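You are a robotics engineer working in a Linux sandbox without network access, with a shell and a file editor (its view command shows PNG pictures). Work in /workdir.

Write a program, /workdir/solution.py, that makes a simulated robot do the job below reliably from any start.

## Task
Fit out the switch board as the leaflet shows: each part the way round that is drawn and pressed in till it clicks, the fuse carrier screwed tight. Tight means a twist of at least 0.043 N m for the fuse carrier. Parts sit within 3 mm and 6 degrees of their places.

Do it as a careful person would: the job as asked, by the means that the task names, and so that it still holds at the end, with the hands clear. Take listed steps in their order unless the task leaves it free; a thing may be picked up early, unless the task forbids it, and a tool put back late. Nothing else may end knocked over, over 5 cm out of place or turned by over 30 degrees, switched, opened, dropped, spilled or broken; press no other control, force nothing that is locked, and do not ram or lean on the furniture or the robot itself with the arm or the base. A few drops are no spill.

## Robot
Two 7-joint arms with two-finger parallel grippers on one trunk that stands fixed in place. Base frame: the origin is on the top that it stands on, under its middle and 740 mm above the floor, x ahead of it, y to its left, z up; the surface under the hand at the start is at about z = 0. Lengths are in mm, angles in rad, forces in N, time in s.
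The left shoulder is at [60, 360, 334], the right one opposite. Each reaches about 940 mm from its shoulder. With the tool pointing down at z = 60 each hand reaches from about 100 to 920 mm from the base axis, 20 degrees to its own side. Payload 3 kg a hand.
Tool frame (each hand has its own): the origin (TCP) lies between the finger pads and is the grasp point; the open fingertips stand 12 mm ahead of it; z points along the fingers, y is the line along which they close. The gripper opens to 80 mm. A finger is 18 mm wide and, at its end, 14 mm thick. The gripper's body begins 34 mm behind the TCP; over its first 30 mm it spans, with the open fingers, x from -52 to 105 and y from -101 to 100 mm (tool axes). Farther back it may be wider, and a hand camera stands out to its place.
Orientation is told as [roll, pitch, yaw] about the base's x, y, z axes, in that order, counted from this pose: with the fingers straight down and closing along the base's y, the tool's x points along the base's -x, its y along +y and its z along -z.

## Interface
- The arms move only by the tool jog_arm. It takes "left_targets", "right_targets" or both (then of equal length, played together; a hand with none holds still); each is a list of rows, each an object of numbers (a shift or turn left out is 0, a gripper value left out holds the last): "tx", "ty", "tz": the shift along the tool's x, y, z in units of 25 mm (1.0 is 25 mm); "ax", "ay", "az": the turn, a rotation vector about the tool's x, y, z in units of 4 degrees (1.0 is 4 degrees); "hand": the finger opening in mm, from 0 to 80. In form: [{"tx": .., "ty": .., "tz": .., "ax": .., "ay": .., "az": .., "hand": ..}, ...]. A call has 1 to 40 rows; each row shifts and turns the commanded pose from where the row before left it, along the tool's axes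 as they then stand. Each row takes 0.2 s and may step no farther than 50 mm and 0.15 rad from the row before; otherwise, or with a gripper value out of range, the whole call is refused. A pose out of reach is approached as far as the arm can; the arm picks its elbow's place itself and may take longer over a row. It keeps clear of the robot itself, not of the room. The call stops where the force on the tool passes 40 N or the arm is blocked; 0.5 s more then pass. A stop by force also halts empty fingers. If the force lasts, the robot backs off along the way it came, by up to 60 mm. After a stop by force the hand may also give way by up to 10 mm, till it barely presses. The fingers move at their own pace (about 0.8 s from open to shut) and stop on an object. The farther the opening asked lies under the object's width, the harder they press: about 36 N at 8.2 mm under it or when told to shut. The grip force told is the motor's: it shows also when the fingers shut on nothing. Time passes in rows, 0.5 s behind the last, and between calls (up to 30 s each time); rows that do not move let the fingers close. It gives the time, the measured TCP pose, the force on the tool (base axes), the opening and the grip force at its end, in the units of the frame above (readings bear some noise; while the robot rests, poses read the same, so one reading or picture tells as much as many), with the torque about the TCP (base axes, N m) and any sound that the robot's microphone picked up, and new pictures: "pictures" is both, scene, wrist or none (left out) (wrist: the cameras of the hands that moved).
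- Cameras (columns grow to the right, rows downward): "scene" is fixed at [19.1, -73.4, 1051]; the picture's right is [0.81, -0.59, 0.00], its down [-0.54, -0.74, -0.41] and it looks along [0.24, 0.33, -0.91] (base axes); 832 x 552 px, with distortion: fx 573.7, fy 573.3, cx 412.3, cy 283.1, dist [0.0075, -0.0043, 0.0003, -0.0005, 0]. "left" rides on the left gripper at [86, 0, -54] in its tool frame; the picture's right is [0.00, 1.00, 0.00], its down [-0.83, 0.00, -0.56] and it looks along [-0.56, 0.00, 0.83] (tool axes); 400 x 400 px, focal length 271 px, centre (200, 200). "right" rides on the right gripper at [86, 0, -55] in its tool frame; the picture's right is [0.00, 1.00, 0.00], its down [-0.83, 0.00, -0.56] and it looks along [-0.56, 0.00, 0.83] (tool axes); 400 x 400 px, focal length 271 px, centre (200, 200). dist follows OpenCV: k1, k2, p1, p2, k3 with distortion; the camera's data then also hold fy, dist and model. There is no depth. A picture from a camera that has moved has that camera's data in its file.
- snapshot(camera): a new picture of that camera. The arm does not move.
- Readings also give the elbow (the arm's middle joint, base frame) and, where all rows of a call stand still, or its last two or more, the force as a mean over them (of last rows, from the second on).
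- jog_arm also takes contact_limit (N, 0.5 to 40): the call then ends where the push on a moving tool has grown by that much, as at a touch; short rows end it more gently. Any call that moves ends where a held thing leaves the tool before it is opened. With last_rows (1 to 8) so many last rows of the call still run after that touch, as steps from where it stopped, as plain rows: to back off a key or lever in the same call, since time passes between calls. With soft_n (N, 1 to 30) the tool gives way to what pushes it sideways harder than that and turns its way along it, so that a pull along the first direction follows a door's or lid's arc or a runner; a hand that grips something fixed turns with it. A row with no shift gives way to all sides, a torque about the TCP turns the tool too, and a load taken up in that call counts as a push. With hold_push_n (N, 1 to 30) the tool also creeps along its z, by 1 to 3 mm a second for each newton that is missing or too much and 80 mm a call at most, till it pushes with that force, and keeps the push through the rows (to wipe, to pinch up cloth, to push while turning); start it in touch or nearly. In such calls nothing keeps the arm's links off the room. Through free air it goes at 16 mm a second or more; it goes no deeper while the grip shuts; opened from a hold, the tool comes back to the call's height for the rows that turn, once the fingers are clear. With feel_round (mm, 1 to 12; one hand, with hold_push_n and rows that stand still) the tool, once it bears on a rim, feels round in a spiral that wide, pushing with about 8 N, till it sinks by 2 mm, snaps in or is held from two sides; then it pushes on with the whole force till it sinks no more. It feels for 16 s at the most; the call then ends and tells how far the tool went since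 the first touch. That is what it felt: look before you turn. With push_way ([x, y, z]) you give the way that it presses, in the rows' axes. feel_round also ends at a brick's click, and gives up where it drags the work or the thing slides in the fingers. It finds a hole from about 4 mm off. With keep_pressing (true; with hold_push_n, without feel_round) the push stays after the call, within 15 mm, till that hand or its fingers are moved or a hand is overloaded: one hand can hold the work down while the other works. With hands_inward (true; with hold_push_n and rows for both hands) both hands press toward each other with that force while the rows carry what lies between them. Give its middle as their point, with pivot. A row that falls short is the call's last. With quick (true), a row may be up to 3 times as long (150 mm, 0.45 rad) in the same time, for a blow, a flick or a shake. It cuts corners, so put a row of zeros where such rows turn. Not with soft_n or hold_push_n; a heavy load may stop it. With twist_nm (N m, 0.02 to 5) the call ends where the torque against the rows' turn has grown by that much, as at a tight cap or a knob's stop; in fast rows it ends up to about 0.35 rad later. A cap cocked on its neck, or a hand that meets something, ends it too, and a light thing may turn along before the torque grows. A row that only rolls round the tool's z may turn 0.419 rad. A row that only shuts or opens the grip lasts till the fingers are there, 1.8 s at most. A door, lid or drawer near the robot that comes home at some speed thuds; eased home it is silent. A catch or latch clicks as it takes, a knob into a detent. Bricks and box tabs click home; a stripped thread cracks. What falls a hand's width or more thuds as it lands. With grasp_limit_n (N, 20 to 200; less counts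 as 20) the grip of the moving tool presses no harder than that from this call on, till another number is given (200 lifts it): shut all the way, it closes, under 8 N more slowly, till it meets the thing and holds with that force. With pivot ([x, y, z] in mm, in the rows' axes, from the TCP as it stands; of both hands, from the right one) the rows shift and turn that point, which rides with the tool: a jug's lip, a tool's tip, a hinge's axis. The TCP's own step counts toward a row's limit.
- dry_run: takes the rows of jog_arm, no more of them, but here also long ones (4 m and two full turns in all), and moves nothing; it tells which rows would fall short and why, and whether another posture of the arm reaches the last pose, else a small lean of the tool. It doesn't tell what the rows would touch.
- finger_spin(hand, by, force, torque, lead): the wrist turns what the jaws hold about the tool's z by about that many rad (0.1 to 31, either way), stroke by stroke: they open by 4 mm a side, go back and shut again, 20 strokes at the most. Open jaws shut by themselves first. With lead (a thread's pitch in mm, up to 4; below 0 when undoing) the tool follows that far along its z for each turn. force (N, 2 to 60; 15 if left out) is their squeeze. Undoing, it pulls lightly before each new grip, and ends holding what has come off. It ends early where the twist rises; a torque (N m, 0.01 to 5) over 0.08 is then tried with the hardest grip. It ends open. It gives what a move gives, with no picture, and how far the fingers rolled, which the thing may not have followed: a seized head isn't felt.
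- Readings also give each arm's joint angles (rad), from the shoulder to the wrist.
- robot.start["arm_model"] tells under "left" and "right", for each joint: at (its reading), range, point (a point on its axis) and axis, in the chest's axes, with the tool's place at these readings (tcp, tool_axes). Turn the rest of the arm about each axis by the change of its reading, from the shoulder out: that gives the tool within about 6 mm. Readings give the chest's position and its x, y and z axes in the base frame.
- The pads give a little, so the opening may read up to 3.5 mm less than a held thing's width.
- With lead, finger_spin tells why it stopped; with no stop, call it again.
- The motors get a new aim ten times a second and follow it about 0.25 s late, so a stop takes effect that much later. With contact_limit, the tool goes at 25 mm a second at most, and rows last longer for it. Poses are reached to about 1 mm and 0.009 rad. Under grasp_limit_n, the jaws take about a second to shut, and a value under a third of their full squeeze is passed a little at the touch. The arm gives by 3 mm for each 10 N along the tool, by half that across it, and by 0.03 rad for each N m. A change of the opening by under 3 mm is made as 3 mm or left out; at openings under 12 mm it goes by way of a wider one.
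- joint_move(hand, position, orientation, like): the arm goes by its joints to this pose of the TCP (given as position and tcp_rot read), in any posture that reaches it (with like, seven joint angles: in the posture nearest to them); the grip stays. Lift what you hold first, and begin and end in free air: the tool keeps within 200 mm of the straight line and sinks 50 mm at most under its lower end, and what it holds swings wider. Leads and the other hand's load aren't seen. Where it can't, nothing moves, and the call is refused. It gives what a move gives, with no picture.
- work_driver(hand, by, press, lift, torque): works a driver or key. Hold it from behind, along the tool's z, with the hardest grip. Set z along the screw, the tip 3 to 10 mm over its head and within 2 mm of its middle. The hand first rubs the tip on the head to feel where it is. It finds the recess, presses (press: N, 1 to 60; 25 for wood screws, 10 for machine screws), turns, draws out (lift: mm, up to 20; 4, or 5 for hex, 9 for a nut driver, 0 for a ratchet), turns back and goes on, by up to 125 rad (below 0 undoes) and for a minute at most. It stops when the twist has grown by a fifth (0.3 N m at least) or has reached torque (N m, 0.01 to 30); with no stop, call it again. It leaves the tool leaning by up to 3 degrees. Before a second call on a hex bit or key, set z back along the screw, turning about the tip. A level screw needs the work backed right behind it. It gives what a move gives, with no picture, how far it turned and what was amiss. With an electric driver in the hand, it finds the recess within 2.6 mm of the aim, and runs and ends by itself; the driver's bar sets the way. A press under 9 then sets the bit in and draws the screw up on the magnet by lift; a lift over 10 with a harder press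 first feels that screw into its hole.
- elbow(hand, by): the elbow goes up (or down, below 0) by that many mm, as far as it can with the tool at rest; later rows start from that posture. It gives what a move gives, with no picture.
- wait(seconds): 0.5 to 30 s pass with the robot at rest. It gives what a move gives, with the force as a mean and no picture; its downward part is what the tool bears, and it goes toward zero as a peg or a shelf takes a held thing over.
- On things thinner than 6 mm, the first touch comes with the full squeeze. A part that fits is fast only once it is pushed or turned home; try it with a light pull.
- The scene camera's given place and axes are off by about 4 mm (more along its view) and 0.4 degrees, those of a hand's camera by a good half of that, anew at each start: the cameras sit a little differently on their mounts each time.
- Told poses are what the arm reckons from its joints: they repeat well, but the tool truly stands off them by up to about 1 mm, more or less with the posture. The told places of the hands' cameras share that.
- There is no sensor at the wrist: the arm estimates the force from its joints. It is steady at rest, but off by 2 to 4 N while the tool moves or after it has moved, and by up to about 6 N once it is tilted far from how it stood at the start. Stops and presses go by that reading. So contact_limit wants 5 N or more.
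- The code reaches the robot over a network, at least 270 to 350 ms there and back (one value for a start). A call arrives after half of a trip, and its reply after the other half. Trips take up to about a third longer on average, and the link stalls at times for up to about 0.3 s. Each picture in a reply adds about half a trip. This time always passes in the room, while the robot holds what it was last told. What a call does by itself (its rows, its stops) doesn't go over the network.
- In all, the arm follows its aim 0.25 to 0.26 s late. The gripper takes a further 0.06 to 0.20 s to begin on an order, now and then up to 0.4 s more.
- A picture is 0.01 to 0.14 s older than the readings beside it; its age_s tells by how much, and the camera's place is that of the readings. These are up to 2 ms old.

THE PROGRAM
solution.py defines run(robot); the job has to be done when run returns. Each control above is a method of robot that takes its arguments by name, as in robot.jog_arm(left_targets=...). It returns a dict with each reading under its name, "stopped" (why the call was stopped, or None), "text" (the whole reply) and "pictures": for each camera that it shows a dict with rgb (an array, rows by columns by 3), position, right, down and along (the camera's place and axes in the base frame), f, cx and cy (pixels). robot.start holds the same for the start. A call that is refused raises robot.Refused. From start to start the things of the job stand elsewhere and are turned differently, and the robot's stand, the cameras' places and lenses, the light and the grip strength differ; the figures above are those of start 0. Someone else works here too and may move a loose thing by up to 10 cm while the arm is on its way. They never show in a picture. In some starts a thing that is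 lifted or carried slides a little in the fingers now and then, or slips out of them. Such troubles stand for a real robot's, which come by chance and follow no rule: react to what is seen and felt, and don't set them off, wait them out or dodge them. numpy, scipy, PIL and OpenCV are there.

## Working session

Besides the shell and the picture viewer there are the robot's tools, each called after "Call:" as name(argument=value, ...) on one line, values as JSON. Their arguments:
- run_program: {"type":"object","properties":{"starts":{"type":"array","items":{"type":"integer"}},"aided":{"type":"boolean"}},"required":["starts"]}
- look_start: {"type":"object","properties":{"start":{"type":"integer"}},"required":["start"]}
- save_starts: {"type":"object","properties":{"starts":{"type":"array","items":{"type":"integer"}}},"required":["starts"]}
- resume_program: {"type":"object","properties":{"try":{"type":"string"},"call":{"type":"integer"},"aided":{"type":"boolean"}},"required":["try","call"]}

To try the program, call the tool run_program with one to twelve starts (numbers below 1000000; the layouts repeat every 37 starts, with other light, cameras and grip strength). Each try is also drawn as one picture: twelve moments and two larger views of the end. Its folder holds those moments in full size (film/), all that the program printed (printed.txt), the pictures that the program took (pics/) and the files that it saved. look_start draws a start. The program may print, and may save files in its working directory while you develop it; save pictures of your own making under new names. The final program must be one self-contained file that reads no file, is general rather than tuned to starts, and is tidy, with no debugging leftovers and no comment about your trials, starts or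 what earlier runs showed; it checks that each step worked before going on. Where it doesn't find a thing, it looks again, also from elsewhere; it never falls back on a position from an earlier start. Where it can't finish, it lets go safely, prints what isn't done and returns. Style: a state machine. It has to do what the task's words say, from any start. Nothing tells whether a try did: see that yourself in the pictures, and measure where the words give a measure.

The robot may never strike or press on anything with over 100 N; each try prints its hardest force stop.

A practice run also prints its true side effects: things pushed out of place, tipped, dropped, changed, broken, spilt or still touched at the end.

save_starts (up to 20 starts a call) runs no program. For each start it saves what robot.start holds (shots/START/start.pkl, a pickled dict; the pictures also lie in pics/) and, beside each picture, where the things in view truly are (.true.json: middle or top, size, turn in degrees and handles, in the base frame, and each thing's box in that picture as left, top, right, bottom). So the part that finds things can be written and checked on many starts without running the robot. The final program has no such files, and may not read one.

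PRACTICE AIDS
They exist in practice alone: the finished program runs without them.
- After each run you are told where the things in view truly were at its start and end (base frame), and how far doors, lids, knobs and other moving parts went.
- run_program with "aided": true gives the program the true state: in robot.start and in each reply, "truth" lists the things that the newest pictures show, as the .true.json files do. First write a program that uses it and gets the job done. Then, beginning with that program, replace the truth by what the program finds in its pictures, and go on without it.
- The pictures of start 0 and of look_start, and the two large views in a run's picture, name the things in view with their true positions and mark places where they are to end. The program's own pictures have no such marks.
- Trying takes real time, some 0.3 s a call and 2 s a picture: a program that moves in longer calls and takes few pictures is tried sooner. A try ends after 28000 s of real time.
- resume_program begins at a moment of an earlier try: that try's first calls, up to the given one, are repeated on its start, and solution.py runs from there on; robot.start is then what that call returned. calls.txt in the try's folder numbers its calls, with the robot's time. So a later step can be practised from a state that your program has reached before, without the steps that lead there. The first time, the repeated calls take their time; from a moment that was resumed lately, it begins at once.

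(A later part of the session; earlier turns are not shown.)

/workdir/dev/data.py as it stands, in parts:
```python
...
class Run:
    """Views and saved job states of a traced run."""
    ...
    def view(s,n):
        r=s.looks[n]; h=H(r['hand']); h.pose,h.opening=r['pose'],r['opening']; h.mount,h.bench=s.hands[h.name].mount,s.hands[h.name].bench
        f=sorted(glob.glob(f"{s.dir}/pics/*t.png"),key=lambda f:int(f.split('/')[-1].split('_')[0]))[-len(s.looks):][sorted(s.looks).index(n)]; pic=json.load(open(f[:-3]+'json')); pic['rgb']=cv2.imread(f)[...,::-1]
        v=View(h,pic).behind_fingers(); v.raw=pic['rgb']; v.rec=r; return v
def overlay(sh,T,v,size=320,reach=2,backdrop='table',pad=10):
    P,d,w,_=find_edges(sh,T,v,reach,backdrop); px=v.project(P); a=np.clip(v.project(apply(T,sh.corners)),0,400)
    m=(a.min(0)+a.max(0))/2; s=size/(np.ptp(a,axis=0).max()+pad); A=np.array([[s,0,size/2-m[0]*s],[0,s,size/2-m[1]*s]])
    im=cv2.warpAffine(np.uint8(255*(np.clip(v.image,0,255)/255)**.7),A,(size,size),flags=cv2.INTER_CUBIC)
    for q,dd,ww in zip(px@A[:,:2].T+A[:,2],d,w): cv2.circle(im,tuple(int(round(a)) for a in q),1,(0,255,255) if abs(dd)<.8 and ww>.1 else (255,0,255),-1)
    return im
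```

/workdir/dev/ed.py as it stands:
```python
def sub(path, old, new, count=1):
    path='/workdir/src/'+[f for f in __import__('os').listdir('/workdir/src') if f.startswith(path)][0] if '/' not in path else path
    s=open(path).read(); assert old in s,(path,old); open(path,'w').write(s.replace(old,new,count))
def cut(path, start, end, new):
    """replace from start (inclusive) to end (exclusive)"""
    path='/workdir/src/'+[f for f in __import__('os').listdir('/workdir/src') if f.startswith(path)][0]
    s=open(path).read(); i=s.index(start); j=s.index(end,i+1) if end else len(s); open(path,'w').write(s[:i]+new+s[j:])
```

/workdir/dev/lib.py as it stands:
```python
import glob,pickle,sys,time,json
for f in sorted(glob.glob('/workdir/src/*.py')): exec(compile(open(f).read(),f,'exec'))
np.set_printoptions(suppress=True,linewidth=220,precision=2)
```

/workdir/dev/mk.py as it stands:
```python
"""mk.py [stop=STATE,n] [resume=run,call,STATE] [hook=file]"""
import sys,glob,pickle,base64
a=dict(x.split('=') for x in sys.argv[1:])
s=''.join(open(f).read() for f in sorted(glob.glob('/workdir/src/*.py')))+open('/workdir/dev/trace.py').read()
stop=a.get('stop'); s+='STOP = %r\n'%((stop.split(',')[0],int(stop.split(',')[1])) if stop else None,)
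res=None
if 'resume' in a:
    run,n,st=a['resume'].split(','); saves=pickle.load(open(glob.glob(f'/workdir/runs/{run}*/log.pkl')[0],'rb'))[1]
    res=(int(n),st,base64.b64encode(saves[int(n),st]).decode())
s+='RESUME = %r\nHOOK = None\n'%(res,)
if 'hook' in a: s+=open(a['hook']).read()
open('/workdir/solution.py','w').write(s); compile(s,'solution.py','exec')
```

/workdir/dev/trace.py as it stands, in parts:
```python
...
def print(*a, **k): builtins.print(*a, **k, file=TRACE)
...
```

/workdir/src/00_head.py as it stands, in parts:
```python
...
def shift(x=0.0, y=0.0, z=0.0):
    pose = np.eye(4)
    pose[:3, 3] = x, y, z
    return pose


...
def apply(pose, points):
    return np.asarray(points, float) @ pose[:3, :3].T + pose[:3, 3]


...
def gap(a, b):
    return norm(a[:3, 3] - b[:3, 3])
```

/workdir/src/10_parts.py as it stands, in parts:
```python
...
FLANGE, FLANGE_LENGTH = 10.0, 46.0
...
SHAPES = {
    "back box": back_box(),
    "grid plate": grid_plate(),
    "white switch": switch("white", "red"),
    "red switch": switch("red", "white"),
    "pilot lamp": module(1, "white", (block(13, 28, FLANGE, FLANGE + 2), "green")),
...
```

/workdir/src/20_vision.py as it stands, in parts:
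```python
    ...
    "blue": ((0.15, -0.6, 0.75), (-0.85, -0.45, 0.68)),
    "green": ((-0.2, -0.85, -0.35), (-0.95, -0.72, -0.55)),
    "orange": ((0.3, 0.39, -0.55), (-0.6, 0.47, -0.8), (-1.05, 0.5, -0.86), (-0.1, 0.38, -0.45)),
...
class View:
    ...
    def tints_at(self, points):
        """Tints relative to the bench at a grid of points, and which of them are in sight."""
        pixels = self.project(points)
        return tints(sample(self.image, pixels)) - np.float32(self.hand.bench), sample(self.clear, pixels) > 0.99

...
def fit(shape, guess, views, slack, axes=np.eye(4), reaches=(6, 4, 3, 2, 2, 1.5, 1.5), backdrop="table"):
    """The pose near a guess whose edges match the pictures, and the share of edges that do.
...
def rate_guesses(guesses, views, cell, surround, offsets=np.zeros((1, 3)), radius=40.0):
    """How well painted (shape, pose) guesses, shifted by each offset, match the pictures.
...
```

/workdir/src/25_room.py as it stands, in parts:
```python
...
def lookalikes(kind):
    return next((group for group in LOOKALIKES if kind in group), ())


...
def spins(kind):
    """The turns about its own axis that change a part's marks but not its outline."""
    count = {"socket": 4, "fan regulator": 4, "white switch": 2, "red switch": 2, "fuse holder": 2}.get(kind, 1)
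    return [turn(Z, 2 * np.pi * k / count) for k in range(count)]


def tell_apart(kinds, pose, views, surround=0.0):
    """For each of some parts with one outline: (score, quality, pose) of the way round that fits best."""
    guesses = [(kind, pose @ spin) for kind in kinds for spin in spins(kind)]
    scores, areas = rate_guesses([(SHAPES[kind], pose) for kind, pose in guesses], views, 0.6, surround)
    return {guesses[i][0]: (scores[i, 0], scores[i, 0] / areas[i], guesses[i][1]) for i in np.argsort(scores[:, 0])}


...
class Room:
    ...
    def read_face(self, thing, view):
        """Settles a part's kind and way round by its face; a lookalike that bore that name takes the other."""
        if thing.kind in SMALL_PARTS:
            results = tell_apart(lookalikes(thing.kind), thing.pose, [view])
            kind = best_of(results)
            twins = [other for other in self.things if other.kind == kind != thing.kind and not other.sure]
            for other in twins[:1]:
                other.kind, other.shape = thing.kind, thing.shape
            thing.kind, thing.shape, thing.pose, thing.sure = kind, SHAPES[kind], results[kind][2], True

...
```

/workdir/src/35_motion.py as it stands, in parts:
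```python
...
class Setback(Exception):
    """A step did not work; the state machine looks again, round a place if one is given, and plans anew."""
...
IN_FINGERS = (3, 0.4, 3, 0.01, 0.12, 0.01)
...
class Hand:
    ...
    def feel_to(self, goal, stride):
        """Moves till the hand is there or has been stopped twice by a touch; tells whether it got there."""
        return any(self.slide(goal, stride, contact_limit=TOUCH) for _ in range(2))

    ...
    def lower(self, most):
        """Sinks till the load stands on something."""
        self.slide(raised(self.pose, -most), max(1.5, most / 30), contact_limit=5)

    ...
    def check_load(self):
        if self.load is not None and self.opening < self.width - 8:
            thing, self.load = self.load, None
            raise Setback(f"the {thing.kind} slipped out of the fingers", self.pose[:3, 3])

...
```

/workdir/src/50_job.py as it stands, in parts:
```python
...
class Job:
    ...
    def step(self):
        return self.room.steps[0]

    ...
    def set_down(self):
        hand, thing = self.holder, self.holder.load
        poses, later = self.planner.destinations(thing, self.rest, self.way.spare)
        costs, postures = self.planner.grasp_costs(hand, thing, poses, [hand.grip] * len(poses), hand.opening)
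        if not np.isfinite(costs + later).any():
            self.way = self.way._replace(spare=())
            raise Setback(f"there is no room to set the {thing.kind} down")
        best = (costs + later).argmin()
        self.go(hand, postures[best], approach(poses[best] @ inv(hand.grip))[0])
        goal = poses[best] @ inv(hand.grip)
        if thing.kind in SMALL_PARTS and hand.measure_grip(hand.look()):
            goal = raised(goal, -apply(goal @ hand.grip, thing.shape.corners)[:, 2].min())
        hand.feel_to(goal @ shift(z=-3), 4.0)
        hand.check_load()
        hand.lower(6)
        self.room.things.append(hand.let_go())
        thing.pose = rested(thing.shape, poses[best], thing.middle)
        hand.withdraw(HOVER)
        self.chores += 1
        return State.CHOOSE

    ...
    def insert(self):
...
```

```bash
cd /workdir && cat dev/sheet.py; cat > /tmp/a.py <<'E'
exec(open('dev/data.py').read())
ims=[]
for name in ['026_start1','026_start2','026_start3','026_start5']:
    R=Run(name)
    for n,r in R.looks.items():
        if r['load'] and r['state']=='HAND_OVER' and r['grip'][2,2]<-0.7 and r['load'] in('pilot lamp','white switch'):
            v=R.view(n); sh=SHAPES[r['load']]
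            pose,sup=fit(sh,v.tool@r['grip'],[v],IN_FINGERS,v.tool,backdrop=None)
            res=tell_apart(lookalikes(r['load']),pose,[v])
            print(name,n,r['load'],round(sup,2),{k:(round(x[0]),round(x[1],2)) for k,x in res.items()})
            if r['load']=='pilot lamp' or len(ims)%2: ims.append(overlay(sh,pose,v,size=320,backdrop=None,pad=30))
cv2.imwrite('/tmp/a.png',np.vstack([np.hstack(ims[i:i+4]) for i in (0,4) if len(ims[i:i+4])==4])[...,::-1])
E
python3 /tmp/a.py
```

```text
import cv2,numpy as np
def sheet(ims,cols,path,size=None,labels=None,gain=1.0):
    out=[]
    for k,i in enumerate(ims):
        i=np.clip(i[...,::-1].astype(np.float32)*gain,0,255).astype(np.uint8)
        if size: i=cv2.resize(i,(size,size) if np.isscalar(size) else size,interpolation=cv2.INTER_CUBIC)
        i=np.ascontiguousarray(i)
        if labels: cv2.putText(i,str(labels[k]),(3,14),0,0.45,(0,255,255),1)
        out.append(i)
    while len(out)%cols: out.append(np.zeros_like(out[0]))
    cv2.imwrite(path,np.vstack([np.hstack(out[r:r+cols]) for r in range(0,len(out),cols)]))
026_start1 70 white switch 0.77 {'pilot lamp': (275, np.float64(0.16)), 'white switch': (763, np.float64(0.43))}
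026_start1 114 white switch 0.74 {'pilot lamp': (245, np.float64(0.14)), 'white switch': (737, np.float64(0.41))}
026_start1 163 white switch 0.72 {'pilot lamp': (220, np.float64(0.12)), 'white switch': (706, np.float64(0.39))}
026_start1 207 white switch 0.84 {'pilot lamp': (778, np.float64(0.45)), 'white switch': (1234, np.float64(0.7))}
026_start1 373 pilot lamp 0.84 {'white switch': (346, np.float64(0.19)), 'pilot lamp': (422, np.float64(0.24))}
026_start2 73 white switch 0.79 {'pilot lamp': (224, np.float64(0.13)), 'white switch': (742, np.float64(0.42))}
026_start2 129 white switch 0.74 {'pilot lamp': (397, np.float64(0.23)), 'white switch': (918, np.float64(0.52))}
026_start2 196 white switch 0.79 {'pilot lamp': (466, np.float64(0.26)), 'white switch': (968, np.float64(0.54))}
026_start2 258 white switch 0.79 {'pilot lamp': (451, np.float64(0.26)), 'white switch': (976, np.float64(0.55))}
026_start2 441 pilot lamp 0.72 {'white switch': (617, np.float64(0.35)), 'pilot lamp': (599, np.float64(0.34))}
026_start3 75 white switch 0.79 {'pilot lamp': (335, np.float64(0.19)), 'white switch': (831, np.float64(0.47))}
026_start3 114 white switch 0.8 {'pilot lamp': (296, np.float64(0.17)), 'white switch': (792, np.float64(0.44))}
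026_start3 154 white switch 0.83 {'pilot lamp': (304, np.float64(0.17)), 'white switch': (798, np.float64(0.45))}
026_start3 208 white switch 0.8 {'pilot lamp': (304, np.float64(0.17)), 'white switch': (800, np.float64(0.45))}
026_start3 381 pilot lamp 0.66 {'white switch': (461, np.float64(0.26)), 'pilot lamp': (492, np.float64(0.28))}
026_start5 139 white switch 0.78 {'pilot lamp': (461, np.float64(0.26)), 'white switch': (957, np.float64(0.53))}
026_start5 195 white switch 0.73 {'pilot lamp': (495, np.float64(0.28)), 'white switch': (991, np.float64(0.55))}
026_start5 249 white switch 0.84 {'pilot lamp': (509, np.float64(0.29)), 'white switch': (999, np.float64(0.56))}
026_start5 302 white switch 0.73 {'pilot lamp': (458, np.float64(0.26)), 'white switch': (953, np.float64(0.53))}
026_start5 485 pilot lamp 0.71 {'pilot lamp': (690, np.float64(0.39)), 'white switch': (740, np.float64(0.41))}
```

View /tmp/a.png

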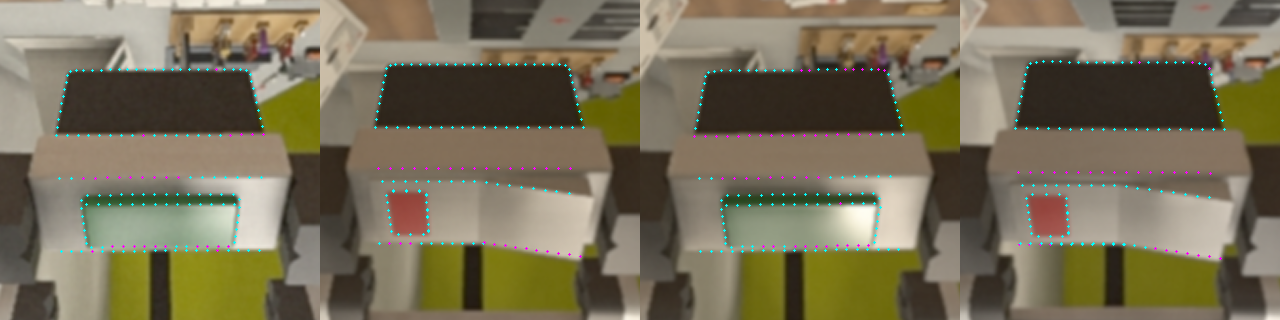

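```bash
cd /workdir && cat > /tmp/a.py <<'E'
exec(open('dev/data.py').read())
for name in ['026_start1','026_start2','026_start3','026_start5']:
    R=Run(name)
    for n,r in R.looks.items():
        if r['load']=='pilot lamp' and r['grip'][2,2]<-0.7:
            v=R.view(n); sh=SHAPES[r['load']]
            pose,sup=fit(sh,v.tool@r['grip'],[v],IN_FINGERS,v.tool,backdrop=None)
            pts=np.array([[(x,y,FLANGE+2) for y in (-11,-4,4,11)] for x in (-4,4)])
            t,_=v.tints_at(apply(pose,pts))
            w,_=v.tints_at(apply(pose,np.array([[(0,-18,FLANGE),(0,18,FLANGE)]])))
            print(name,n,r['state'],' '.join(str(x) for x in t.reshape(-1,3)[[0,1,3,4,6,7]]),'| white',w[0,0],w[0,1])
E
python3 /tmp/a.py
```

```text
026_start1 373 HAND_OVER [-0.08 -0.46  0.05] [ 0.04 -0.41  0.09] [ 0.49 -0.31  0.17] [ 0.09 -0.42  0.09] [ 0.03 -0.45  0.05] [ 0.32 -0.37  0.13] | white [ 0.01 -0.21  0.19] [ 0.54 -0.22  0.23]
026_start1 377 INSERT [-0.86 -0.78 -0.28] [-0.92 -0.81 -0.32] [-0.93 -0.78 -0.33] [-0.89 -0.64 -0.2 ] [-0.93 -0.67 -0.26] [-0.92 -0.67 -0.23] | white [-0.64 -0.21  0.12] [-0.7  -0.21  0.15]
026_start1 379 INSERT [-0.77 -0.73 -0.26] [-0.81 -0.74 -0.28] [-0.84 -0.76 -0.29] [-0.78 -0.59 -0.2 ] [-0.83 -0.62 -0.21] [-0.82 -0.63 -0.2 ] | white [-0.55 -0.22  0.14] [-0.51 -0.2   0.16]
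026_start2 441 HAND_OVER [ 0.04 -0.43  0.08] [ 0.12 -0.42  0.09] [ 1.03 -0.3   0.28] [ 0.23 -0.41  0.1 ] [ 0.36 -0.36  0.12] [ 0.82 -0.28  0.19] | white [ 0.15 -0.22  0.2 ] [ 0.78 -0.23  0.22]
026_start3 381 HAND_OVER [ 0.07 -0.43  0.06] [ 0.15 -0.41  0.08] [ 0.99 -0.27  0.2 ] [ 0.23 -0.41  0.09] [ 0.29 -0.4   0.09] [ 0.72 -0.31  0.17] | white [ 0.12 -0.22  0.19] [ 0.78 -0.22  0.23]
026_start3 385 INSERT [-0.7  -0.74 -0.2 ] [-0.98 -1.13 -0.56] [-0.86 -1.1  -0.52] [-0.75 -0.8  -0.25] [-0.96 -1.12 -0.56] [-0.85 -1.12 -0.52] | white [-0.32 -0.23  0.19] [-0.14 -0.22  0.18]
026_start3 387 INSERT [-0.69 -0.75 -0.23] [-0.96 -1.13 -0.59] [-0.92 -1.1  -0.56] [-0.74 -0.8  -0.26] [-0.97 -1.14 -0.6 ] [-0.92 -1.15 -0.58] | white [-0.3  -0.22  0.19] [-0.14 -0.21  0.17]
026_start5 485 HAND_OVER [-0.07 -0.4   0.1 ] [-0.11 -0.43  0.06] [ 1.04 -0.25  0.26] [ 0.17 -0.36  0.14] [ 0.32 -0.33  0.14] [ 1.02 -0.26  0.24] | white [ 0.02 -0.22  0.2 ] [ 0.65 -0.23  0.21]
```

```bash
cd /workdir && python3 dev/show.py 026_start5 365 396 -v; python3 dev/show.py 026_start3 588 604 -v; grep -h "entered\|nudged" runs/026_start{1,5}/trace.txt | cut -c1-70 | head -60
```

```text
== 026_start5
 #367 follow socket True [ 0.72 -0.84] [-0.52 -1.93 -0.08] 0.0 
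 #369 follow socket True [ 0.6 -0.83] [-0.2 0.22 -0.21] 0.2 
#372 746s INSERT socket
 #375 grip [ 0.61 -0.66] [-0.47 0.41 0.18] [ 0.68 -0.4 -0.08]
 #375 follow board True [0.72] [ 0.25 -0.15 0.39] 0.1 
 #377 grip [ 0.67 -0.69] [ 0.06 0.19 -0.75] [-0.14 -0.73 0.08]
 #377 follow board True [0.68] [-0.32 0.08 -0.17] 0.1 
 #379 jog_arm stopped in row 4 (right hand): the force on the tool changed by as much as was asked; the {} F [-0.7, -0.5, -0.2] w 45.0
 entered [-0.18 -0.09 19.78 -0. 0. 0. ]
 nudged [-0.18 -0.1 19.48 0. 0. 0. ]
 #383 jog_arm None {'the right tool went since the first touch': [-8.6, -2.6, -0.3]} F [5.0, -6.0, 8.8] w 45.0
 felt [-1.83 -8.72 1.25 -0.01 0. 0.03]
 pressed [-2.02 -8.64 0.28 -0.01 0.01 0.04]
 #392 jog_arm None {'heard': 'snap'} F [-0.6, 0.5, 0.7] w 53.1
#393 789s VERIFY socket
 #394 follow board False [0.36] [0. 0. 0.] 0.0 
VERIFY: the board is not where it was
#394 789s RECOVER socket
#394 789s LOOK_AROUND socket
 things fuse stand 261,685; fuse holder 489,163; knob 202,463; fuse carrier 184,582; pilot lamp 372,69; board 320,297; red switch 430,0; charging port 477,79 clutter 22
== 026_start3
#588 1129s INSERT knob
 #591 grip [ 0.68 -0.7 ] [-2.36 -0.1 1.24] [-0.01 1.02 -0. ]
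 #591 follow board True [0.64] [0.89 0.52 0.29] 0.2 
 #593 grip [ 0.68 -0.78] [-0.51 0.05 0.82] [ 0.01 -0.84 0.01]
 #593 follow board True [0.55] [ 0.04 0.19 -0.11] 0.1 
 #596 jog_arm stopped in row 4 (right hand): the force on the tool changed by as much as was asked; the {} F [0.0, 0.2, 1.7] w 26.7
 entered [-0.21 -0.31 7.13 -0. 0. -0. ]
 nudged [-0.12 -0.21 7.03 -0. 0. -0. ]
 #600 jog_arm stopped in row 3 (right hand): it sank and bears again, or is held from two sides; the com {'the right tool went since the first touch': [-2.1, 0.1, -8.9]} F [-1.0, 0.5, 2.8] w
 felt [ 1.72 -0.07 -1.78 -0. -0. 0.01]
   entered [-0.39 -0.18  1.54 -0.    0.   -0.  ]
   entered [ 0.25 -0.2  13.28 -0.   -0.    0.  ]
   entered [-0.2  -0.36 14.1  -0.    0.   -0.  ]
   entered [ 0.8  -0.81 19.84  0.01 -0.    0.  ]
   nudged [ 0.13  0.15 11.65  0.01 -0.    0.  ]
   entered [ 0.8   0.16  6.65 -0.   -0.01 -0.  ]
   entered [-0.03 -0.12  2.31  0.   -0.    0.  ]
   entered [ 0.4   0.12  0.69 -0.   -0.    0.  ]
   entered [-0.11  0.13 11.05 -0.   -0.    0.  ]
   entered [ 0.79  0.1   5.71  0.   -0.    0.01]
   entered [-0.04  0.04 11.87  0.   -0.   -0.  ]
   entered [ 0.85 -0.01  5.45 -0.    0.    0.  ]
   entered [ 0.57 -0.84 -0.93  0.    0.    0.  ]
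   entered [ 0.46 -0.03  0.79 -0.   -0.    0.01]
   entered [-0.07 -0.11  1.32 -0.   -0.    0.  ]
   entered [ 0.17 -0.01  6.87  0.   -0.    0.  ]
   entered [ 0.54 -0.07 13.33 -0.01 -0.    0.  ]
   entered [ 0.04  0.04  6.62  0.    0.   -0.  ]
   entered [-0.01  0.05  5.63 -0.    0.   -0.01]
   entered [-0.24 -0.09  1.23 -0.    0.01  0.  ]
   entered [-0.18 -0.09 19.78 -0.    0.    0.  ]
   nudged [-0.18 -0.1  19.48  0.    0.    0.  ]
   entered [-0.12 -0.04 11.3  -0.   -0.    0.  ]
```

```bash
cd /workdir && cat > /tmp/e.py <<'E'
import sys; sys.path.insert(0,'dev')
from ed import *
sub('20','''"green": ((-0.2, -0.85, -0.35), (-0.95, -0.72, -0.55)),''','''"green": ((-0.2, -0.85, -0.35), (-0.95, -0.72, -0.55), (-0.85, -0.65, -0.22), (0.1, -0.45, 0.05)),''')
sub('25','''            results = tell_apart(lookalikes(thing.kind), thing.pose, [view])
''','''            loose = [thing.kind] + [step.kind for step in self.steps]
            results = tell_apart([kind for kind in lookalikes(thing.kind) if kind in loose], thing.pose, [view])
''')
sub('50','''        hand.feel_to(goal @ shift(z=-3), 4.0)
        hand.check_load()
        hand.lower(6)
''','''        hand.feel_to(goal @ shift(z=-3), 4.0)
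        hand.check_load()
        if gap(hand.pose, goal) > 9:
            raise Setback(f"something lies where the {thing.kind} was to go", poses[best][:3, 3])
        hand.lower(6)
''')
E
python3 /tmp/e.py; cat > /tmp/a.py <<'E'
exec(open('dev/data.py').read())
for name in ['026_start1','026_start2','026_start3','026_start5']:
    R=Run(name); out=[]
    for n,r in R.looks.items():
        if r['load'] and r['grip'][2,2]<-0.7 and r['load'] in('pilot lamp','white switch','red switch','socket','fan regulator','fuse holder'):
            v=R.view(n); sh=SHAPES[r['load']]
            pose,sup=fit(sh,v.tool@r['grip'],[v],IN_FINGERS,v.tool,backdrop=None)
            g=[(k,pose@s) for k in lookalikes(r['load']) for s in spins(k)]
            sc,ar=rate_guesses([(SHAPES[k],p) for k,p in g],[v],0.6,0.0); o=np.argsort(-sc[:,0])
            out.append('%s%s:%d%s'%(r['load'][:3],r['state'][0],sc[o[0],0]-sc[o[1],0],'' if g[o[0]][0]==r['load'] else '!!'))
    print(name,' '.join(out))
E
python3 /tmp/a.py
```

```text
026_start1 whiH:184 whiI:122 whiI:190 whiH:187 whiI:139 whiI:171 whiH:183 whiI:152 whiI:188 whiH:122 whiI:167 whiI:170 fanI:67 fanI:41 socS:73 socI:82 socI:44 redH:121 redI:143 redI:143 pilH:461 pilI:439 pilI:453 fusH:86 fusI:97 fusI:98
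026_start2 whiH:195 whiI:176 whiI:184 whiH:191 whiI:214 whiI:190 whiH:188 whiI:205 whiI:186 whiH:189 whiI:209 whiI:213 fanS:83 fanI:103 fanI:91 socS:92 socI:71 socI:36 redH:123 redI:198 redI:179 pilH:301
026_start3 whiH:189 whiI:207 whiI:180 whiH:186 whiI:210 whiI:186 whiH:184 whiI:209 whiI:164 whiH:188 whiI:208 whiI:207 fanS:90 fanI:82 fanI:86 socI:119 socI:110 redH:119 redI:228 redI:199 pilH:344 pilI:428 pilI:408 fusH:56 fusI:108 fusI:104
026_start5 whiH:183 whiI:186 whiI:185 whiH:184 whiI:213 whiI:189 whiH:178 whiI:210 whiI:170 whiH:171 whiI:201 whiI:200 fanI:94 fanI:83 socS:255 socI:108 socI:108 redH:113 redI:210 redI:209 pilH:267
```

```bash
cd /workdir && python3 dev/mk.py
```

```text
(no output)
```

Call:
run_program(starts=[37,41,43,44,46,47], aided=true)

```text
start 37: the program ran to its end; ended at 1258 s after 652 calls; force stops 0; side effects: none; picture: runs/027_start37/film.png
truly, at the start (base frame, mm): wooden back box middle [312.0, 211.0, 25.0], turned -82.0 degrees; grid plate middle [419.0, 453.0, 8.0], turned -75.0 degrees; white switch middle [458.0, -55.0, 11.0], turned 30.0 degrees; white switch middle [205.0, 26.0, 11.0], turned 102.0 degrees; white switch middle [185.0, -92.0, 11.0], turned 137.0 degrees; white switch middle [552.0, -16.0, 11.0], turned 38.0 degrees; fan regulator middle [458.0, 170.0, 22.0], turned -100.0 degrees; socket module middle [377.0, 5.0, 16.0], turned -74.0 degrees; red switch middle [108.0, -40.0, 11.0], turned -10.0 degrees; pilot lamp middle [94.0, 231.0, 11.0], turned -98.0 degrees; fuse holder middle [304.0, -101.0, 11.0], turned -95.0 degrees; charging port middle [482.0, 294.0, 11.0], turned 47.0 degrees; fuse carrier middle [233.0, 427.0, 8.0], turned -14.0 degrees; leaflet middle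 [647.0, 287.0, 133.0], turned -88.0 degrees; drive middle [382.0, 695.0, 58.0], turned -180.0 degrees; fuse stand middle [263.0, 485.0, 12.0], turned -90.0 degrees
truly, at the end (base frame, mm): wooden back box middle [311.0, 208.0, 25.0], turned -81.0 degrees; grid plate middle [311.0, 208.0, 50.0], turned 99.0 degrees; white switch middle [277.0, 191.0, 55.0], turned 100.0 degrees; white switch middle [273.0, 214.0, 55.0], turned 100.0 degrees; white switch middle [281.0, 168.0, 55.0], turned 100.0 degrees; white switch middle [284.0, 144.0, 55.0], turned 100.0 degrees; fan regulator middle [267.0, 249.0, 58.0], turned 99.0 degrees; socket module middle [356.0, 168.0, 53.0], turned 99.0 degrees; red switch middle [350.0, 203.0, 54.0], turned 99.0 degrees; pilot lamp middle [346.0, 226.0, 53.0], turned 99.0 degrees; fuse holder middle [342.0, 249.0, 53.0], turned 99.0 degrees; charging port middle [338.0, 272.0, 53.0], turned 99.0 degrees; fuse carrier middle [342.0, 249.0, 67.0], turned -92.0 degrees; regulator knob middle [267.0, 249.0, 77.0], turned 171.0 degrees; drive middle [382.0, 695.0, 58.0], turned -180.0 degrees; wireless adaptor middle [276.0, 695.0, 28.0], turned -90.0 degrees
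END #642 1258s fitted 13 cpu 75

start 41: the program ran to its end; ended at 1393 s after 711 calls; force stops 0; side effects: none; picture: runs/027_start41/film.png
truly, at the start (base frame, mm): wooden back box middle [345.0, 261.0, 25.0], turned -95.0 degrees; grid plate middle [434.0, 494.0, 8.0], turned 78.0 degrees; white switch middle [200.0, -175.0, 11.0], turned 154.0 degrees; white switch middle [405.0, -112.0, 11.0], turned -67.0 degrees; white switch middle [111.0, 57.0, 11.0], turned 42.0 degrees; white switch middle [451.0, -24.0, 11.0], turned -131.0 degrees; fan regulator middle [198.0, 81.0, 22.0], turned -144.0 degrees; socket module middle [494.0, 130.0, 16.0], turned -161.0 degrees; red switch middle [179.0, 281.0, 11.0], turned -64.0 degrees; pilot lamp middle [297.0, 113.0, 11.0], turned -94.0 degrees; fuse holder middle [179.0, 343.0, 11.0], turned -94.0 degrees; charging port middle [320.0, -66.0, 11.0], turned 94.0 degrees; fuse carrier middle [284.0, 417.0, 8.0], turned 12.0 degrees; regulator knob middle [169.0, 473.0, 8.0], turned 102.0 degrees; leaflet middle [644.0, 232.0, 133.0], turned -89.0 degrees; drive middle [382.0, 695.0, 58.0], turned -180.0 degrees
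truly, at the end (base frame, mm): wooden back box middle [396.0, 207.0, 25.0], turned -141.0 degrees; grid plate middle [396.0, 207.0, 50.0], turned 39.0 degrees; white switch middle [346.0, 214.0, 55.0], turned 39.0 degrees; white switch middle [364.0, 229.0, 55.0], turned 39.0 degrees; white switch middle [382.0, 244.0, 54.0], turned 39.0 degrees; white switch middle [327.0, 199.0, 54.0], turned 39.0 degrees; fan regulator middle [410.0, 266.0, 58.0], turned 39.0 degrees; socket module middle [383.0, 149.0, 52.0], turned 39.0 degrees; red switch middle [411.0, 171.0, 55.0], turned 40.0 degrees; pilot lamp middle [429.0, 186.0, 54.0], turned 39.0 degrees; fuse holder middle [447.0, 201.0, 53.0], turned 39.0 degrees; charging port middle [465.0, 216.0, 53.0], turned 39.0 degrees; fuse carrier middle [447.0, 201.0, 66.0], turned -138.0 degrees; regulator knob middle [410.0, 266.0, 77.0], turned 67.0 degrees; drive middle [382.0, 695.0, 58.0], turned -180.0 degrees; wireless adaptor middle [276.0, 695.0, 28.0], turned -90.0 degrees
END #705 1393s fitted 13 cpu 97

start 43: the program ran to its end; ended at 1482 s after 769 calls; force stops 0; side effects: none; picture: runs/027_start43/film.png
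truly, at the start (base frame, mm): wooden back box middle [413.0, 530.0, 25.0], turned 178.0 degrees; grid plate middle [450.0, 772.0, 8.0], turned -89.0 degrees; white switch middle [349.0, 361.0, 11.0], turned 41.0 degrees; white switch middle [276.0, 679.0, 11.0], turned 164.0 degrees; white switch middle [499.0, 402.0, 11.0], turned -8.0 degrees; white switch middle [184.0, 425.0, 11.0], turned -167.0 degrees; fan regulator middle [202.0, 272.0, 22.0], turned -97.0 degrees; socket module middle [360.0, 258.0, 16.0], turned 51.0 degrees; red switch middle [261.0, 420.0, 11.0], turned 64.0 degrees; pilot lamp middle [246.0, 197.0, 11.0], turned 11.0 degrees; fuse holder middle [166.0, 567.0, 11.0], turned -42.0 degrees; charging port middle [199.0, 496.0, 11.0], turned -73.0 degrees; fuse carrier middle [155.0, 692.0, 8.0], turned -36.0 degrees; regulator knob middle [274.0, 555.0, 8.0], turned 19.0 degrees; key chart middle [587.0, -110.0, 133.0], turned -90.0 degrees; key cap middle [356.0, 105.0, 7.0], turned -113.0 degrees
truly, at the end (base frame, mm): wooden back box middle [486.0, 208.0, 25.0], turned 89.0 degrees; grid plate middle [486.0, 208.0, 50.0], turned 89.0 degrees; white switch middle [449.0, 197.0, 55.0], turned 89.0 degrees; white switch middle [449.0, 174.0, 55.0], turned 89.0 degrees; white switch middle [448.0, 150.0, 55.0], turned 89.0 degrees; white switch middle [450.0, 221.0, 54.0], turned 89.0 degrees; fan regulator middle [450.0, 256.0, 58.0], turned 89.0 degrees; socket module middle [523.0, 161.0, 52.0], turned 89.0 degrees; red switch middle [523.0, 196.0, 54.0], turned 89.0 degrees; pilot lamp middle [524.0, 220.0, 54.0], turned 89.0 degrees; fuse holder middle [524.0, 243.0, 52.0], turned 89.0 degrees; charging port middle [525.0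, 267.0, 53.0], turned 89.0 degrees; fuse carrier middle [524.0, 243.0, 66.0], turned -120.0 degrees; regulator knob middle [450.0, 256.0, 77.0], turned 166.0 degrees
END #761 1482s fitted 13 cpu 88

start 44: the program ran to its end; ended at 1166 s after 514 calls; force stops 0; side effects: none; picture: runs/027_start44/film.png
truly, at the start (base frame, mm): wooden back box middle [308.0, 80.0, 25.0], turned -90.0 degrees; grid plate middle [404.0, 370.0, 8.0], turned 176.0 degrees; white switch middle [164.0, -273.0, 11.0], turned 4.0 degrees; white switch middle [217.0, -76.0, 11.0], turned 80.0 degrees; white switch middle [85.0, 92.0, 11.0], turned 64.0 degrees; white switch middle [480.0, -246.0, 11.0], turned 143.0 degrees; fan regulator middle [409.0, 224.0, 22.0], turned 53.0 degrees; socket module middle [443.0, 57.0, 16.0], turned 125.0 degrees; red switch middle [101.0, -12.0, 11.0], turned 145.0 degrees; pilot lamp middle [316.0, -112.0, 11.0], turned -72.0 degrees; fuse holder middle [313.0, -192.0, 11.0], turned -155.0 degrees; charging port middle [132.0, -84.0, 11.0], turned -5.0 degrees; fuse carrier middle [305.0, 223.0, 8.0], turned -92.0 degrees; regulator knob middle [168.0, 59.0, 8.0], turned 21.0 degrees; leaflet middle [588.0, 55.0, 133.0], turned -90.0 degrees; fuse stand middle [213.0, 335.0, 12.0], turned -90.0 degrees
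truly, at the end (base frame, mm): wooden back box middle [305.0, 79.0, 25.0], turned -90.0 degrees; grid plate middle [305.0, 79.0, 50.0], turned 90.0 degrees; white switch middle [269.0, 67.0, 55.0], turned 91.0 degrees; white switch middle [269.0, 20.0, 54.0], turned 90.0 degrees; white switch middle [269.0, 43.0, 55.0], turned 90.0 degrees; white switch middle [480.0, -246.0, 11.0], turned 143.0 degrees; fan regulator middle [409.0, 224.0, 22.0], turned 53.0 degrees; socket module middle [443.0, 57.0, 16.0], turned 125.0 degrees; red switch middle [101.0, -12.0, 11.0], turned 145.0 degrees; pilot lamp middle [316.0, -112.0, 11.0], turned -72.0 degrees; fuse holder middle [313.0, -192.0, 11.0], turned -155.0 degrees; charging port middle [132.0, -84.0, 11.0], turned -5.0 degrees; fuse carrier middle [305.0, 223.0, 8.0], turned -92.0 degrees; regulator knob middle [168.0, 59.0, 8.0], turned 21.0 degrees; drive middle [332.0, 645.0, 58.0], turned -180.0 degrees; network card middle [279.0, 644.0, 36.0], turned 180.0 degrees
END #510 1166s fitted 4 cpu 119

start 46: the program ran to its end; ended at 1942 s after 902 calls; force stops 1, the hardest at 82 N; side effects: none; picture: runs/027_start46/film.png
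truly, at the start (base frame, mm): wooden back box middle [415.0, 456.0, 25.0], turned -2.0 degrees; grid plate middle [423.0, 672.0, 8.0], turned -77.0 degrees; white switch middle [188.0, 432.0, 11.0], turned -89.0 degrees; white switch middle [373.0, 155.0, 11.0], turned 59.0 degrees; white switch middle [232.0, 373.0, 11.0], turned -91.0 degrees; white switch middle [541.0, 91.0, 11.0], turned -166.0 degrees; fan regulator middle [373.0, 265.0, 22.0], turned -11.0 degrees; socket module middle [286.0, 305.0, 16.0], turned 20.0 degrees; red switch middle [403.0, 71.0, 11.0], turned 118.0 degrees; pilot lamp middle [207.0, 242.0, 11.0], turned -172.0 degrees; fuse holder middle [495.0, 178.0, 11.0], turned 68.0 degrees; fuse carrier middle [189.0, 690.0, 8.0], turned 76.0 degrees; regulator knob middle [292.0, 213.0, 8.0], turned 117.0 degrees; leaflet middle [643.0, 479.0, 133.0], turned -90.0 degrees; key chart middle [587.0, -210.0, 133.0], turned -90.0 degrees; key cap middle [356.0, 5.0, 7.0], turned -113.0 degrees
truly, at the end (base frame, mm): wooden back box middle [500.0, 169.0, 25.0], turned -137.0 degrees; grid plate middle [500.0, 169.0, 50.0], turned -137.0 degrees; white switch middle [534.0, 150.0, 55.0], turned -136.0 degrees; white switch middle [568.0, 182.0, 55.0], turned -136.0 degrees; white switch middle [551.0, 166.0, 55.0], turned -136.0 degrees; white switch middle [517.0, 134.0, 55.0], turned -136.0 degrees; fan regulator middle [491.0, 110.0, 58.0], turned -137.0 degrees; socket module middle [508.0, 228.0, 52.0], turned -137.0 degrees; red switch middle [483.0, 204.0, 54.0], turned -136.0 degrees; pilot lamp middle [302.0, 24.0, 18.0], turned 119.0 degrees; fuse holder middle [429.0, -111.0, 11.0], turned 128.0 degrees; fuse carrier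 middle [189.0, 690.0, 8.0], turned 76.0 degrees; regulator knob middle [292.0, 213.0, 8.0], turned 117.0 degrees; fuse stand middle [263.0, 685.0, 12.0], turned -90.0 degrees
END #901 1942s fitted 8 cpu 172

start 47: the program ran to its end; ended at 1159 s after 529 calls; force stops 0; side effects: none; picture: runs/027_start47/film.png
truly, at the start (base frame, mm): wooden back box middle [420.0, 131.0, 25.0], turned 177.0 degrees; grid plate middle [402.0, 392.0, 8.0], turned 75.0 degrees; white switch middle [363.0, -30.0, 11.0], turned -16.0 degrees; white switch middle [297.0, -159.0, 11.0], turned 127.0 degrees; white switch middle [262.0, 57.0, 11.0], turned -73.0 degrees; white switch middle [489.0, -21.0, 11.0], turned 103.0 degrees; fan regulator middle [173.0, 104.0, 22.0], turned 159.0 degrees; socket module middle [524.0, -251.0, 16.0], turned 60.0 degrees; red switch middle [192.0, -4.0, 11.0], turned -22.0 degrees; pilot lamp middle [416.0, -178.0, 11.0], turned -167.0 degrees; fuse holder middle [211.0, 319.0, 11.0], turned -17.0 degrees; charging port middle [489.0, -91.0, 11.0], turned 164.0 degrees; fuse carrier middle [200.0, 254.0, 8.0], turned 156.0 degrees; regulator knob middle [263.0, 192.0, 8.0], turned 22.0 degrees; leaflet middle [641.0, 117.0, 133.0], turned -93.0 degrees; key chart middle [587.0, -510.0, 133.0], turned -90.0 degrees
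truly, at the end (base frame, mm): wooden back box middle [419.0, 132.0, 25.0], turned 178.0 degrees; grid plate middle [419.0, 132.0, 50.0], turned -2.0 degrees; white switch middle [385.0, 170.0, 54.0], turned -2.0 degrees; white switch middle [361.0, 172.0, 55.0], turned -2.0 degrees; white switch middle [408.0, 169.0, 54.0], turned -2.0 degrees; white switch middle [432.0, 168.0, 55.0], turned -2.0 degrees; fan regulator middle [332.0, -100.0, 22.0], turned 133.0 degrees; socket module middle [524.0, -251.0, 16.0], turned 60.0 degrees; red switch middle [192.0, -4.0, 11.0], turned -22.0 degrees; pilot lamp middle [416.0, -178.0, 11.0], turned -167.0 degrees; fuse holder middle [211.0, 319.0, 11.0], turned -17.0 degrees; charging port middle [489.0, -91.0, 11.0], turned 164.0 degrees; fuse carrier middle [200.0, 254.0, 8.0], turned 156.0 degrees; regulator knob middle [263.0, 192.0, 8.0], turned 22.0 degrees; network card middle [329.0, 694.0, 36.0], turned 180.0 degrees; drive middle [382.0, 595.0, 58.0], turned -180.0 degrees
END #526 1159s fitted 5 cpu 97
```

```bash
cd /workdir && python3 dev/show.py 027 | cut -c1-220 | awk '{ if (prev!=substr($0,index($0," "))) print; prev=substr($0,index($0," ")) }' | head -170
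```

```text
== 027_start37
  Ri Su Fe Se Fe In
#54 INSERT: the left arm refused a move: it found no way there; nothing moved
  Re In
#60  #60 POSTURE [ 0.63 0.02 -0.3 2.59 -0.57 -0.25 -1.12] [0.323, 0.016, 0.007, 2.595, -0.552, -0.243, -1.145]
  Ve:plat Fe Ha In Ve:swit Fe Ha In Ve:swit Fe Ha In Ve:swit Fe
#202  #202 follow white switch False [0. 0.97] [0. 0. 0.] 0.0 []
#202 FETCH: the white switch is not where it was
  Re Lo
#212  #212 follow white switch False [0. 0.98] [0. 0. 0.] 0.0 []
  Fe Se Fe Ha In Ve:swit Fe Se Fe In Ve:regu Fe In Ve:sock Fe Se Fe Ha In
#377  pressed [-0.05 -0.02 0.66 0. -0. -0. ]
  Ve:swit Pr Ve:swit Fe Se Fe Ha In Ve:lamp Fe Ha In
#487  pressed [ 0.66 0.23 -0.24 0. 0. 0. ]
  Ve:hold Pr Ve:hold Fe Ha In Ve:port Fe Ha In Sc Ve:carr Fe Se Fe In Ve:knob Fi
#640 END #642 1258s fitted 13 cpu 75
== 027_start41
  Ri Su Fe Se Fe Se Fe In Ve:plat Fe Ha In Ve:swit Fe Ha In Ve:swit Fe Ha In Ve:swit Fe Se Fe Ha In Ve:swit Fe
#269  #269 follow fan regulator False [ 0.36 -0.88] [0. 0. 0.] 0.0 
#269 FETCH: the fan regulator is not where it was
  Re Lo Fe
#278  #278 follow fan regulator False [ 0.37 -0.86] [0. 0. 0.] 0.0 
#278 FETCH: the fan regulator is not where it was
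  Re Lo Fe
#293  #293 follow fan regulator False [ 0.38 -0.88] [0. 0. 0.] 0.0 
#293 FETCH: the fan regulator is not where it was
  Re Lo
#304  #304 follow fan regulator False [ 0.3 -0.79] [0. 0. 0.] 0.0 
  Fe In Ve:regu Fe
#337 FETCH: the right hand touched something on its way to the socket
  Re Lo Fe Se Fe In
#375  pressed [-0.03 -0.1 0.06 -0. 0.01 -0. ]
  Ve:sock Fe Se Fe Ha In Ve:swit Fe Se Fe Ha In Ve:lamp Fe Se Fe Ha In Ve:hold Fe Ha In
#592  pressed [0.63 0.09 0.6 0. 0. 0. ]
  Ve:port Pr Ve:port Fe
#622  #622 follow fuse carrier False [ 0.51 -0.32] [0. 0. 0.] 0.0 
  Ha In Sc Ve:carr Fe Se Fe
#682  #682 follow knob False [ 0.4 -0.88] [0. 0. 0.] 0.0 
  In Ve:knob Fi
#703 END #705 1393s fitted 13 cpu 97
== 027_start43
  Ri Su Fe Se Fe
#49  #49 follow grid plate False [0.13] [0. 0. 0.] 0.0 []
#51 FETCH: the left hand touched something on its way to the grid plate
  Re Lo
#58  #58 follow back box False [0.39] [0. 0. 0.] 0.0 
#58  #58 follow grid plate False [0.19] [0. 0. 0.] 0.0 []
  Fe
#65  #65 follow socket False [ 0.63 -0.31] [0. 0. 0.] 0.0 
  Se Fe Se Fe In
#104  #104 follow back box False [0.39] [0. 0. 0.] 0.0 
#104 INSERT: the board is not where it was
  Re Lo In
#113  #113 follow back box False [0.4] [0. 0. 0.] 0.0 
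#113 INSERT: the board is not where it was
  Re Lo
#121  #121 follow back box False [0.37] [0. 0. 0.] 0.0 
  In Ve:plat Fe Ha In Ve:swit Fe Ha In Ve:swit Fe Se Fe Ha In Ve:swit Fe Se Fe Ha In Ve:swit Fe Se Fe In
#373  pressed [ 0.19 -0.08 1.56 0. 0.01 0.01]
  Ve:regu Fe Se Fe In Ve:sock Fe Se Fe Ha In
#474  pressed [ 0.33 0.51 0.39 -0. -0. -0.01]
  Ve:swit Pr Ve:swit Fe Ha In Ve:lamp Fe Se Fe Ha In Ve:hold Fe Se Fe Ha In Ve:port Fe
#679  #679 follow fuse carrier False [ 0.33 -0.3 ] [0. 0. 0.] 0.0 
#679 FETCH: the fuse carrier is not where it was
  Re Lo
#686  #686 follow fuse carrier False [ 0.2 -0.5] [0. 0. 0.] 0.0 
  Fe Ha In
#719  felt [ 3.32 2.31 -1.38 0. -0.01 -0. ]
  Sc Ve:carr Fe
#736  #736 follow knob False [ 0.41 -0.6 ] [0. 0. 0.] 0.0 
  In Ve:knob Fi
#760 END #761 1482s fitted 13 cpu 88
== 027_start44
  Ri Su Fe In
#37 INSERT: the left arm has no free way
  Re In
#37 INSERT: the left arm has no free way
  Re In
#37 INSERT: the left arm has no free way
  Re In Ve:plat Fe Se Fe Ha In
#89  #89 POSTURE [ 1.24 0.03 -0.17 2.62 0. 0.49 -0.51] [0.913, 0.035, 0.15, 2.615, -0.021, 0.492, -0.49]
  Ve:swit Fe Se Fe Ha In Ve:swit Fe Se
#170 SET_DOWN: the left arm refused a move: it found no way there; nothing moved
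  Re Se Fe Ha In Ve:swit Fe
#220  #220 POSTURE [ 0.08 0. -0.1 2.76 0. 0.38 -0.2 ] [0.417, -0.002, -0.44, 2.763, -0.002, 0.377, -0.206]
#221  #221 follow white switch False [ 0.1 -0.63] [0. 0. 0.] 0.0 []
#221 FETCH: the white switch is not where it was
  Re Lo
#231  #231 follow white switch False [ 0.13 -0.35] [0. 0. 0.] 0.0 []
#231 CHOOSE: no white switch is in sight
  Re Su Fe
#255 FETCH: the right arm has no free way
  Re Fe
#261  #261 follow white switch False [ 0.23 -0.33] [0. 0. 0.] 0.0 []
#261 FETCH: the white switch is not where it was
  Re Lo
#271  #271 follow white switch False [ 0.14 -0.37] [0. 0. 0.] 0.0 []
  Fe
#275  #275 follow white switch False [ 0.16 -0.04] [0. 0. 0.] 0.0 []
#275 FETCH: the white switch is not where it was
  Re Su
#299  #299 follow white switch False [ 0.11 -0.38] [0. 0. 0.] 0.0 []
#299 CHOOSE: no white switch is in sight
  Re Su
#299 CHOOSE: no white switch is in sight
  Re Su
#323 CHOOSE: no white switch is in sight
  Re Su
#347 CHOOSE: no white switch is in sight
  Re Su
#371 CHOOSE: no white switch is in sight
  Re Su
#395 CHOOSE: no white switch is in sight
  Re Su Fe
#453  #453 follow white switch False [ 0.16 -0.52] [0. 0. 0.] 0.0 []
#453 FETCH: the white switch is not where it was
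  Re Lo
#461  #461 follow white switch False [ 0.16 -0.4 ] [0. 0. 0.] 0.0 []
#461 CHOOSE: no white switch is in sight
  Re Su
#461 CHOOSE: no white switch is in sight
  Re Su
#484 CHOOSE: no white switch is in sight
  Re Fi
#508 Not done: the white switch is not fitted.
#508 Not done: the fan regulator is not fitted.
#508 Not done: the socket is not fitted.
#508 Not done: the red switch is not fitted.
#508 Not done: the pilot lamp is not fitted.
#508 Not done: the fuse holder is not fitted.
#508 Not done: the charging port is not fitted.
#508 Not done: the fuse carrier is not fitted.
#508 Not done: the knob is not fitted.
#508 END #510 1166s fitted 4 cpu 119
== 027_start46
  Ri Su Fe Se Fe Se Fe Se Fe Se Fe In Ve:plat Fe Ha In Ve:swit Fe
#163  #163 follow white switch False [ 0.12 -0.43] [0. 0. 0.] 0.0 []
#163 FETCH: the white switch is not where it was
  Re Lo
#170  #170 follow white switch False [0.07 0.26] [0. 0. 0.] 0.0 []
  Fe
#177  #177 follow white switch False [0.14 0.94] [0. 0. 0.] 0.0 []
#177 FETCH: the fingers met 0 mm where the white switch has 40
  Re Fe
#184  #184 follow white switch False [0.02 0.98] [0. 0. 0.] 0.0 []
#184 FETCH: the white switch is not where it was
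  Re Lo
#191  #191 follow white switch False [0.04 0.98] [0. 0. 0.] 0.0 []
  Fe Ha In Ve:swit Fe Se Fe Ha In Ve:swit
#298 CHOOSE: no white switch is in sight
  Re Su
#298 CHOOSE: neither hand can bring the white switch to its seat
  Re Lo
#333  #333 follow white switch False [0.02 0.92] [0. 0. 0.] 0.0 []
#333 CHOOSE: no white switch is in sight
  Re Su Fe
#359  #359 follow white switch False [0. 0.43] [0. 0. 0.] 0.0 []
#359 FETCH: the white switch is not where it was
  Re Lo
#363  #363 joint_move stopped (right hand): the force on the tool passed its limit at 82 N (the readings are fro {} F [-1.4, 0.4, 0.1] w 61.9
#363 LOOK_AROUND: the right arm was stopped: stopped (right hand): the force on the tool passed its limit at 82 N (the readings are from after the stop); the commanded pose is
  Re Su Fe
#392  #392 follow white switch False [0.08 0.96] [0. 0. 0.] 0.0 []
#392 FETCH: the white switch is not where it was
  Re Lo
#401  #401 follow board False [0.55] [0. 0. 0.] 0.0 
#401  #401 follow white switch False [0.04 0.94] [0. 0. 0.] 0.0 []
#401 CHOOSE: no white switch is in sight
  Re Su Fe
#429  #429 follow white switch False [ 0.1 -0.59] [0. 0. 0.] 0.0 []
```

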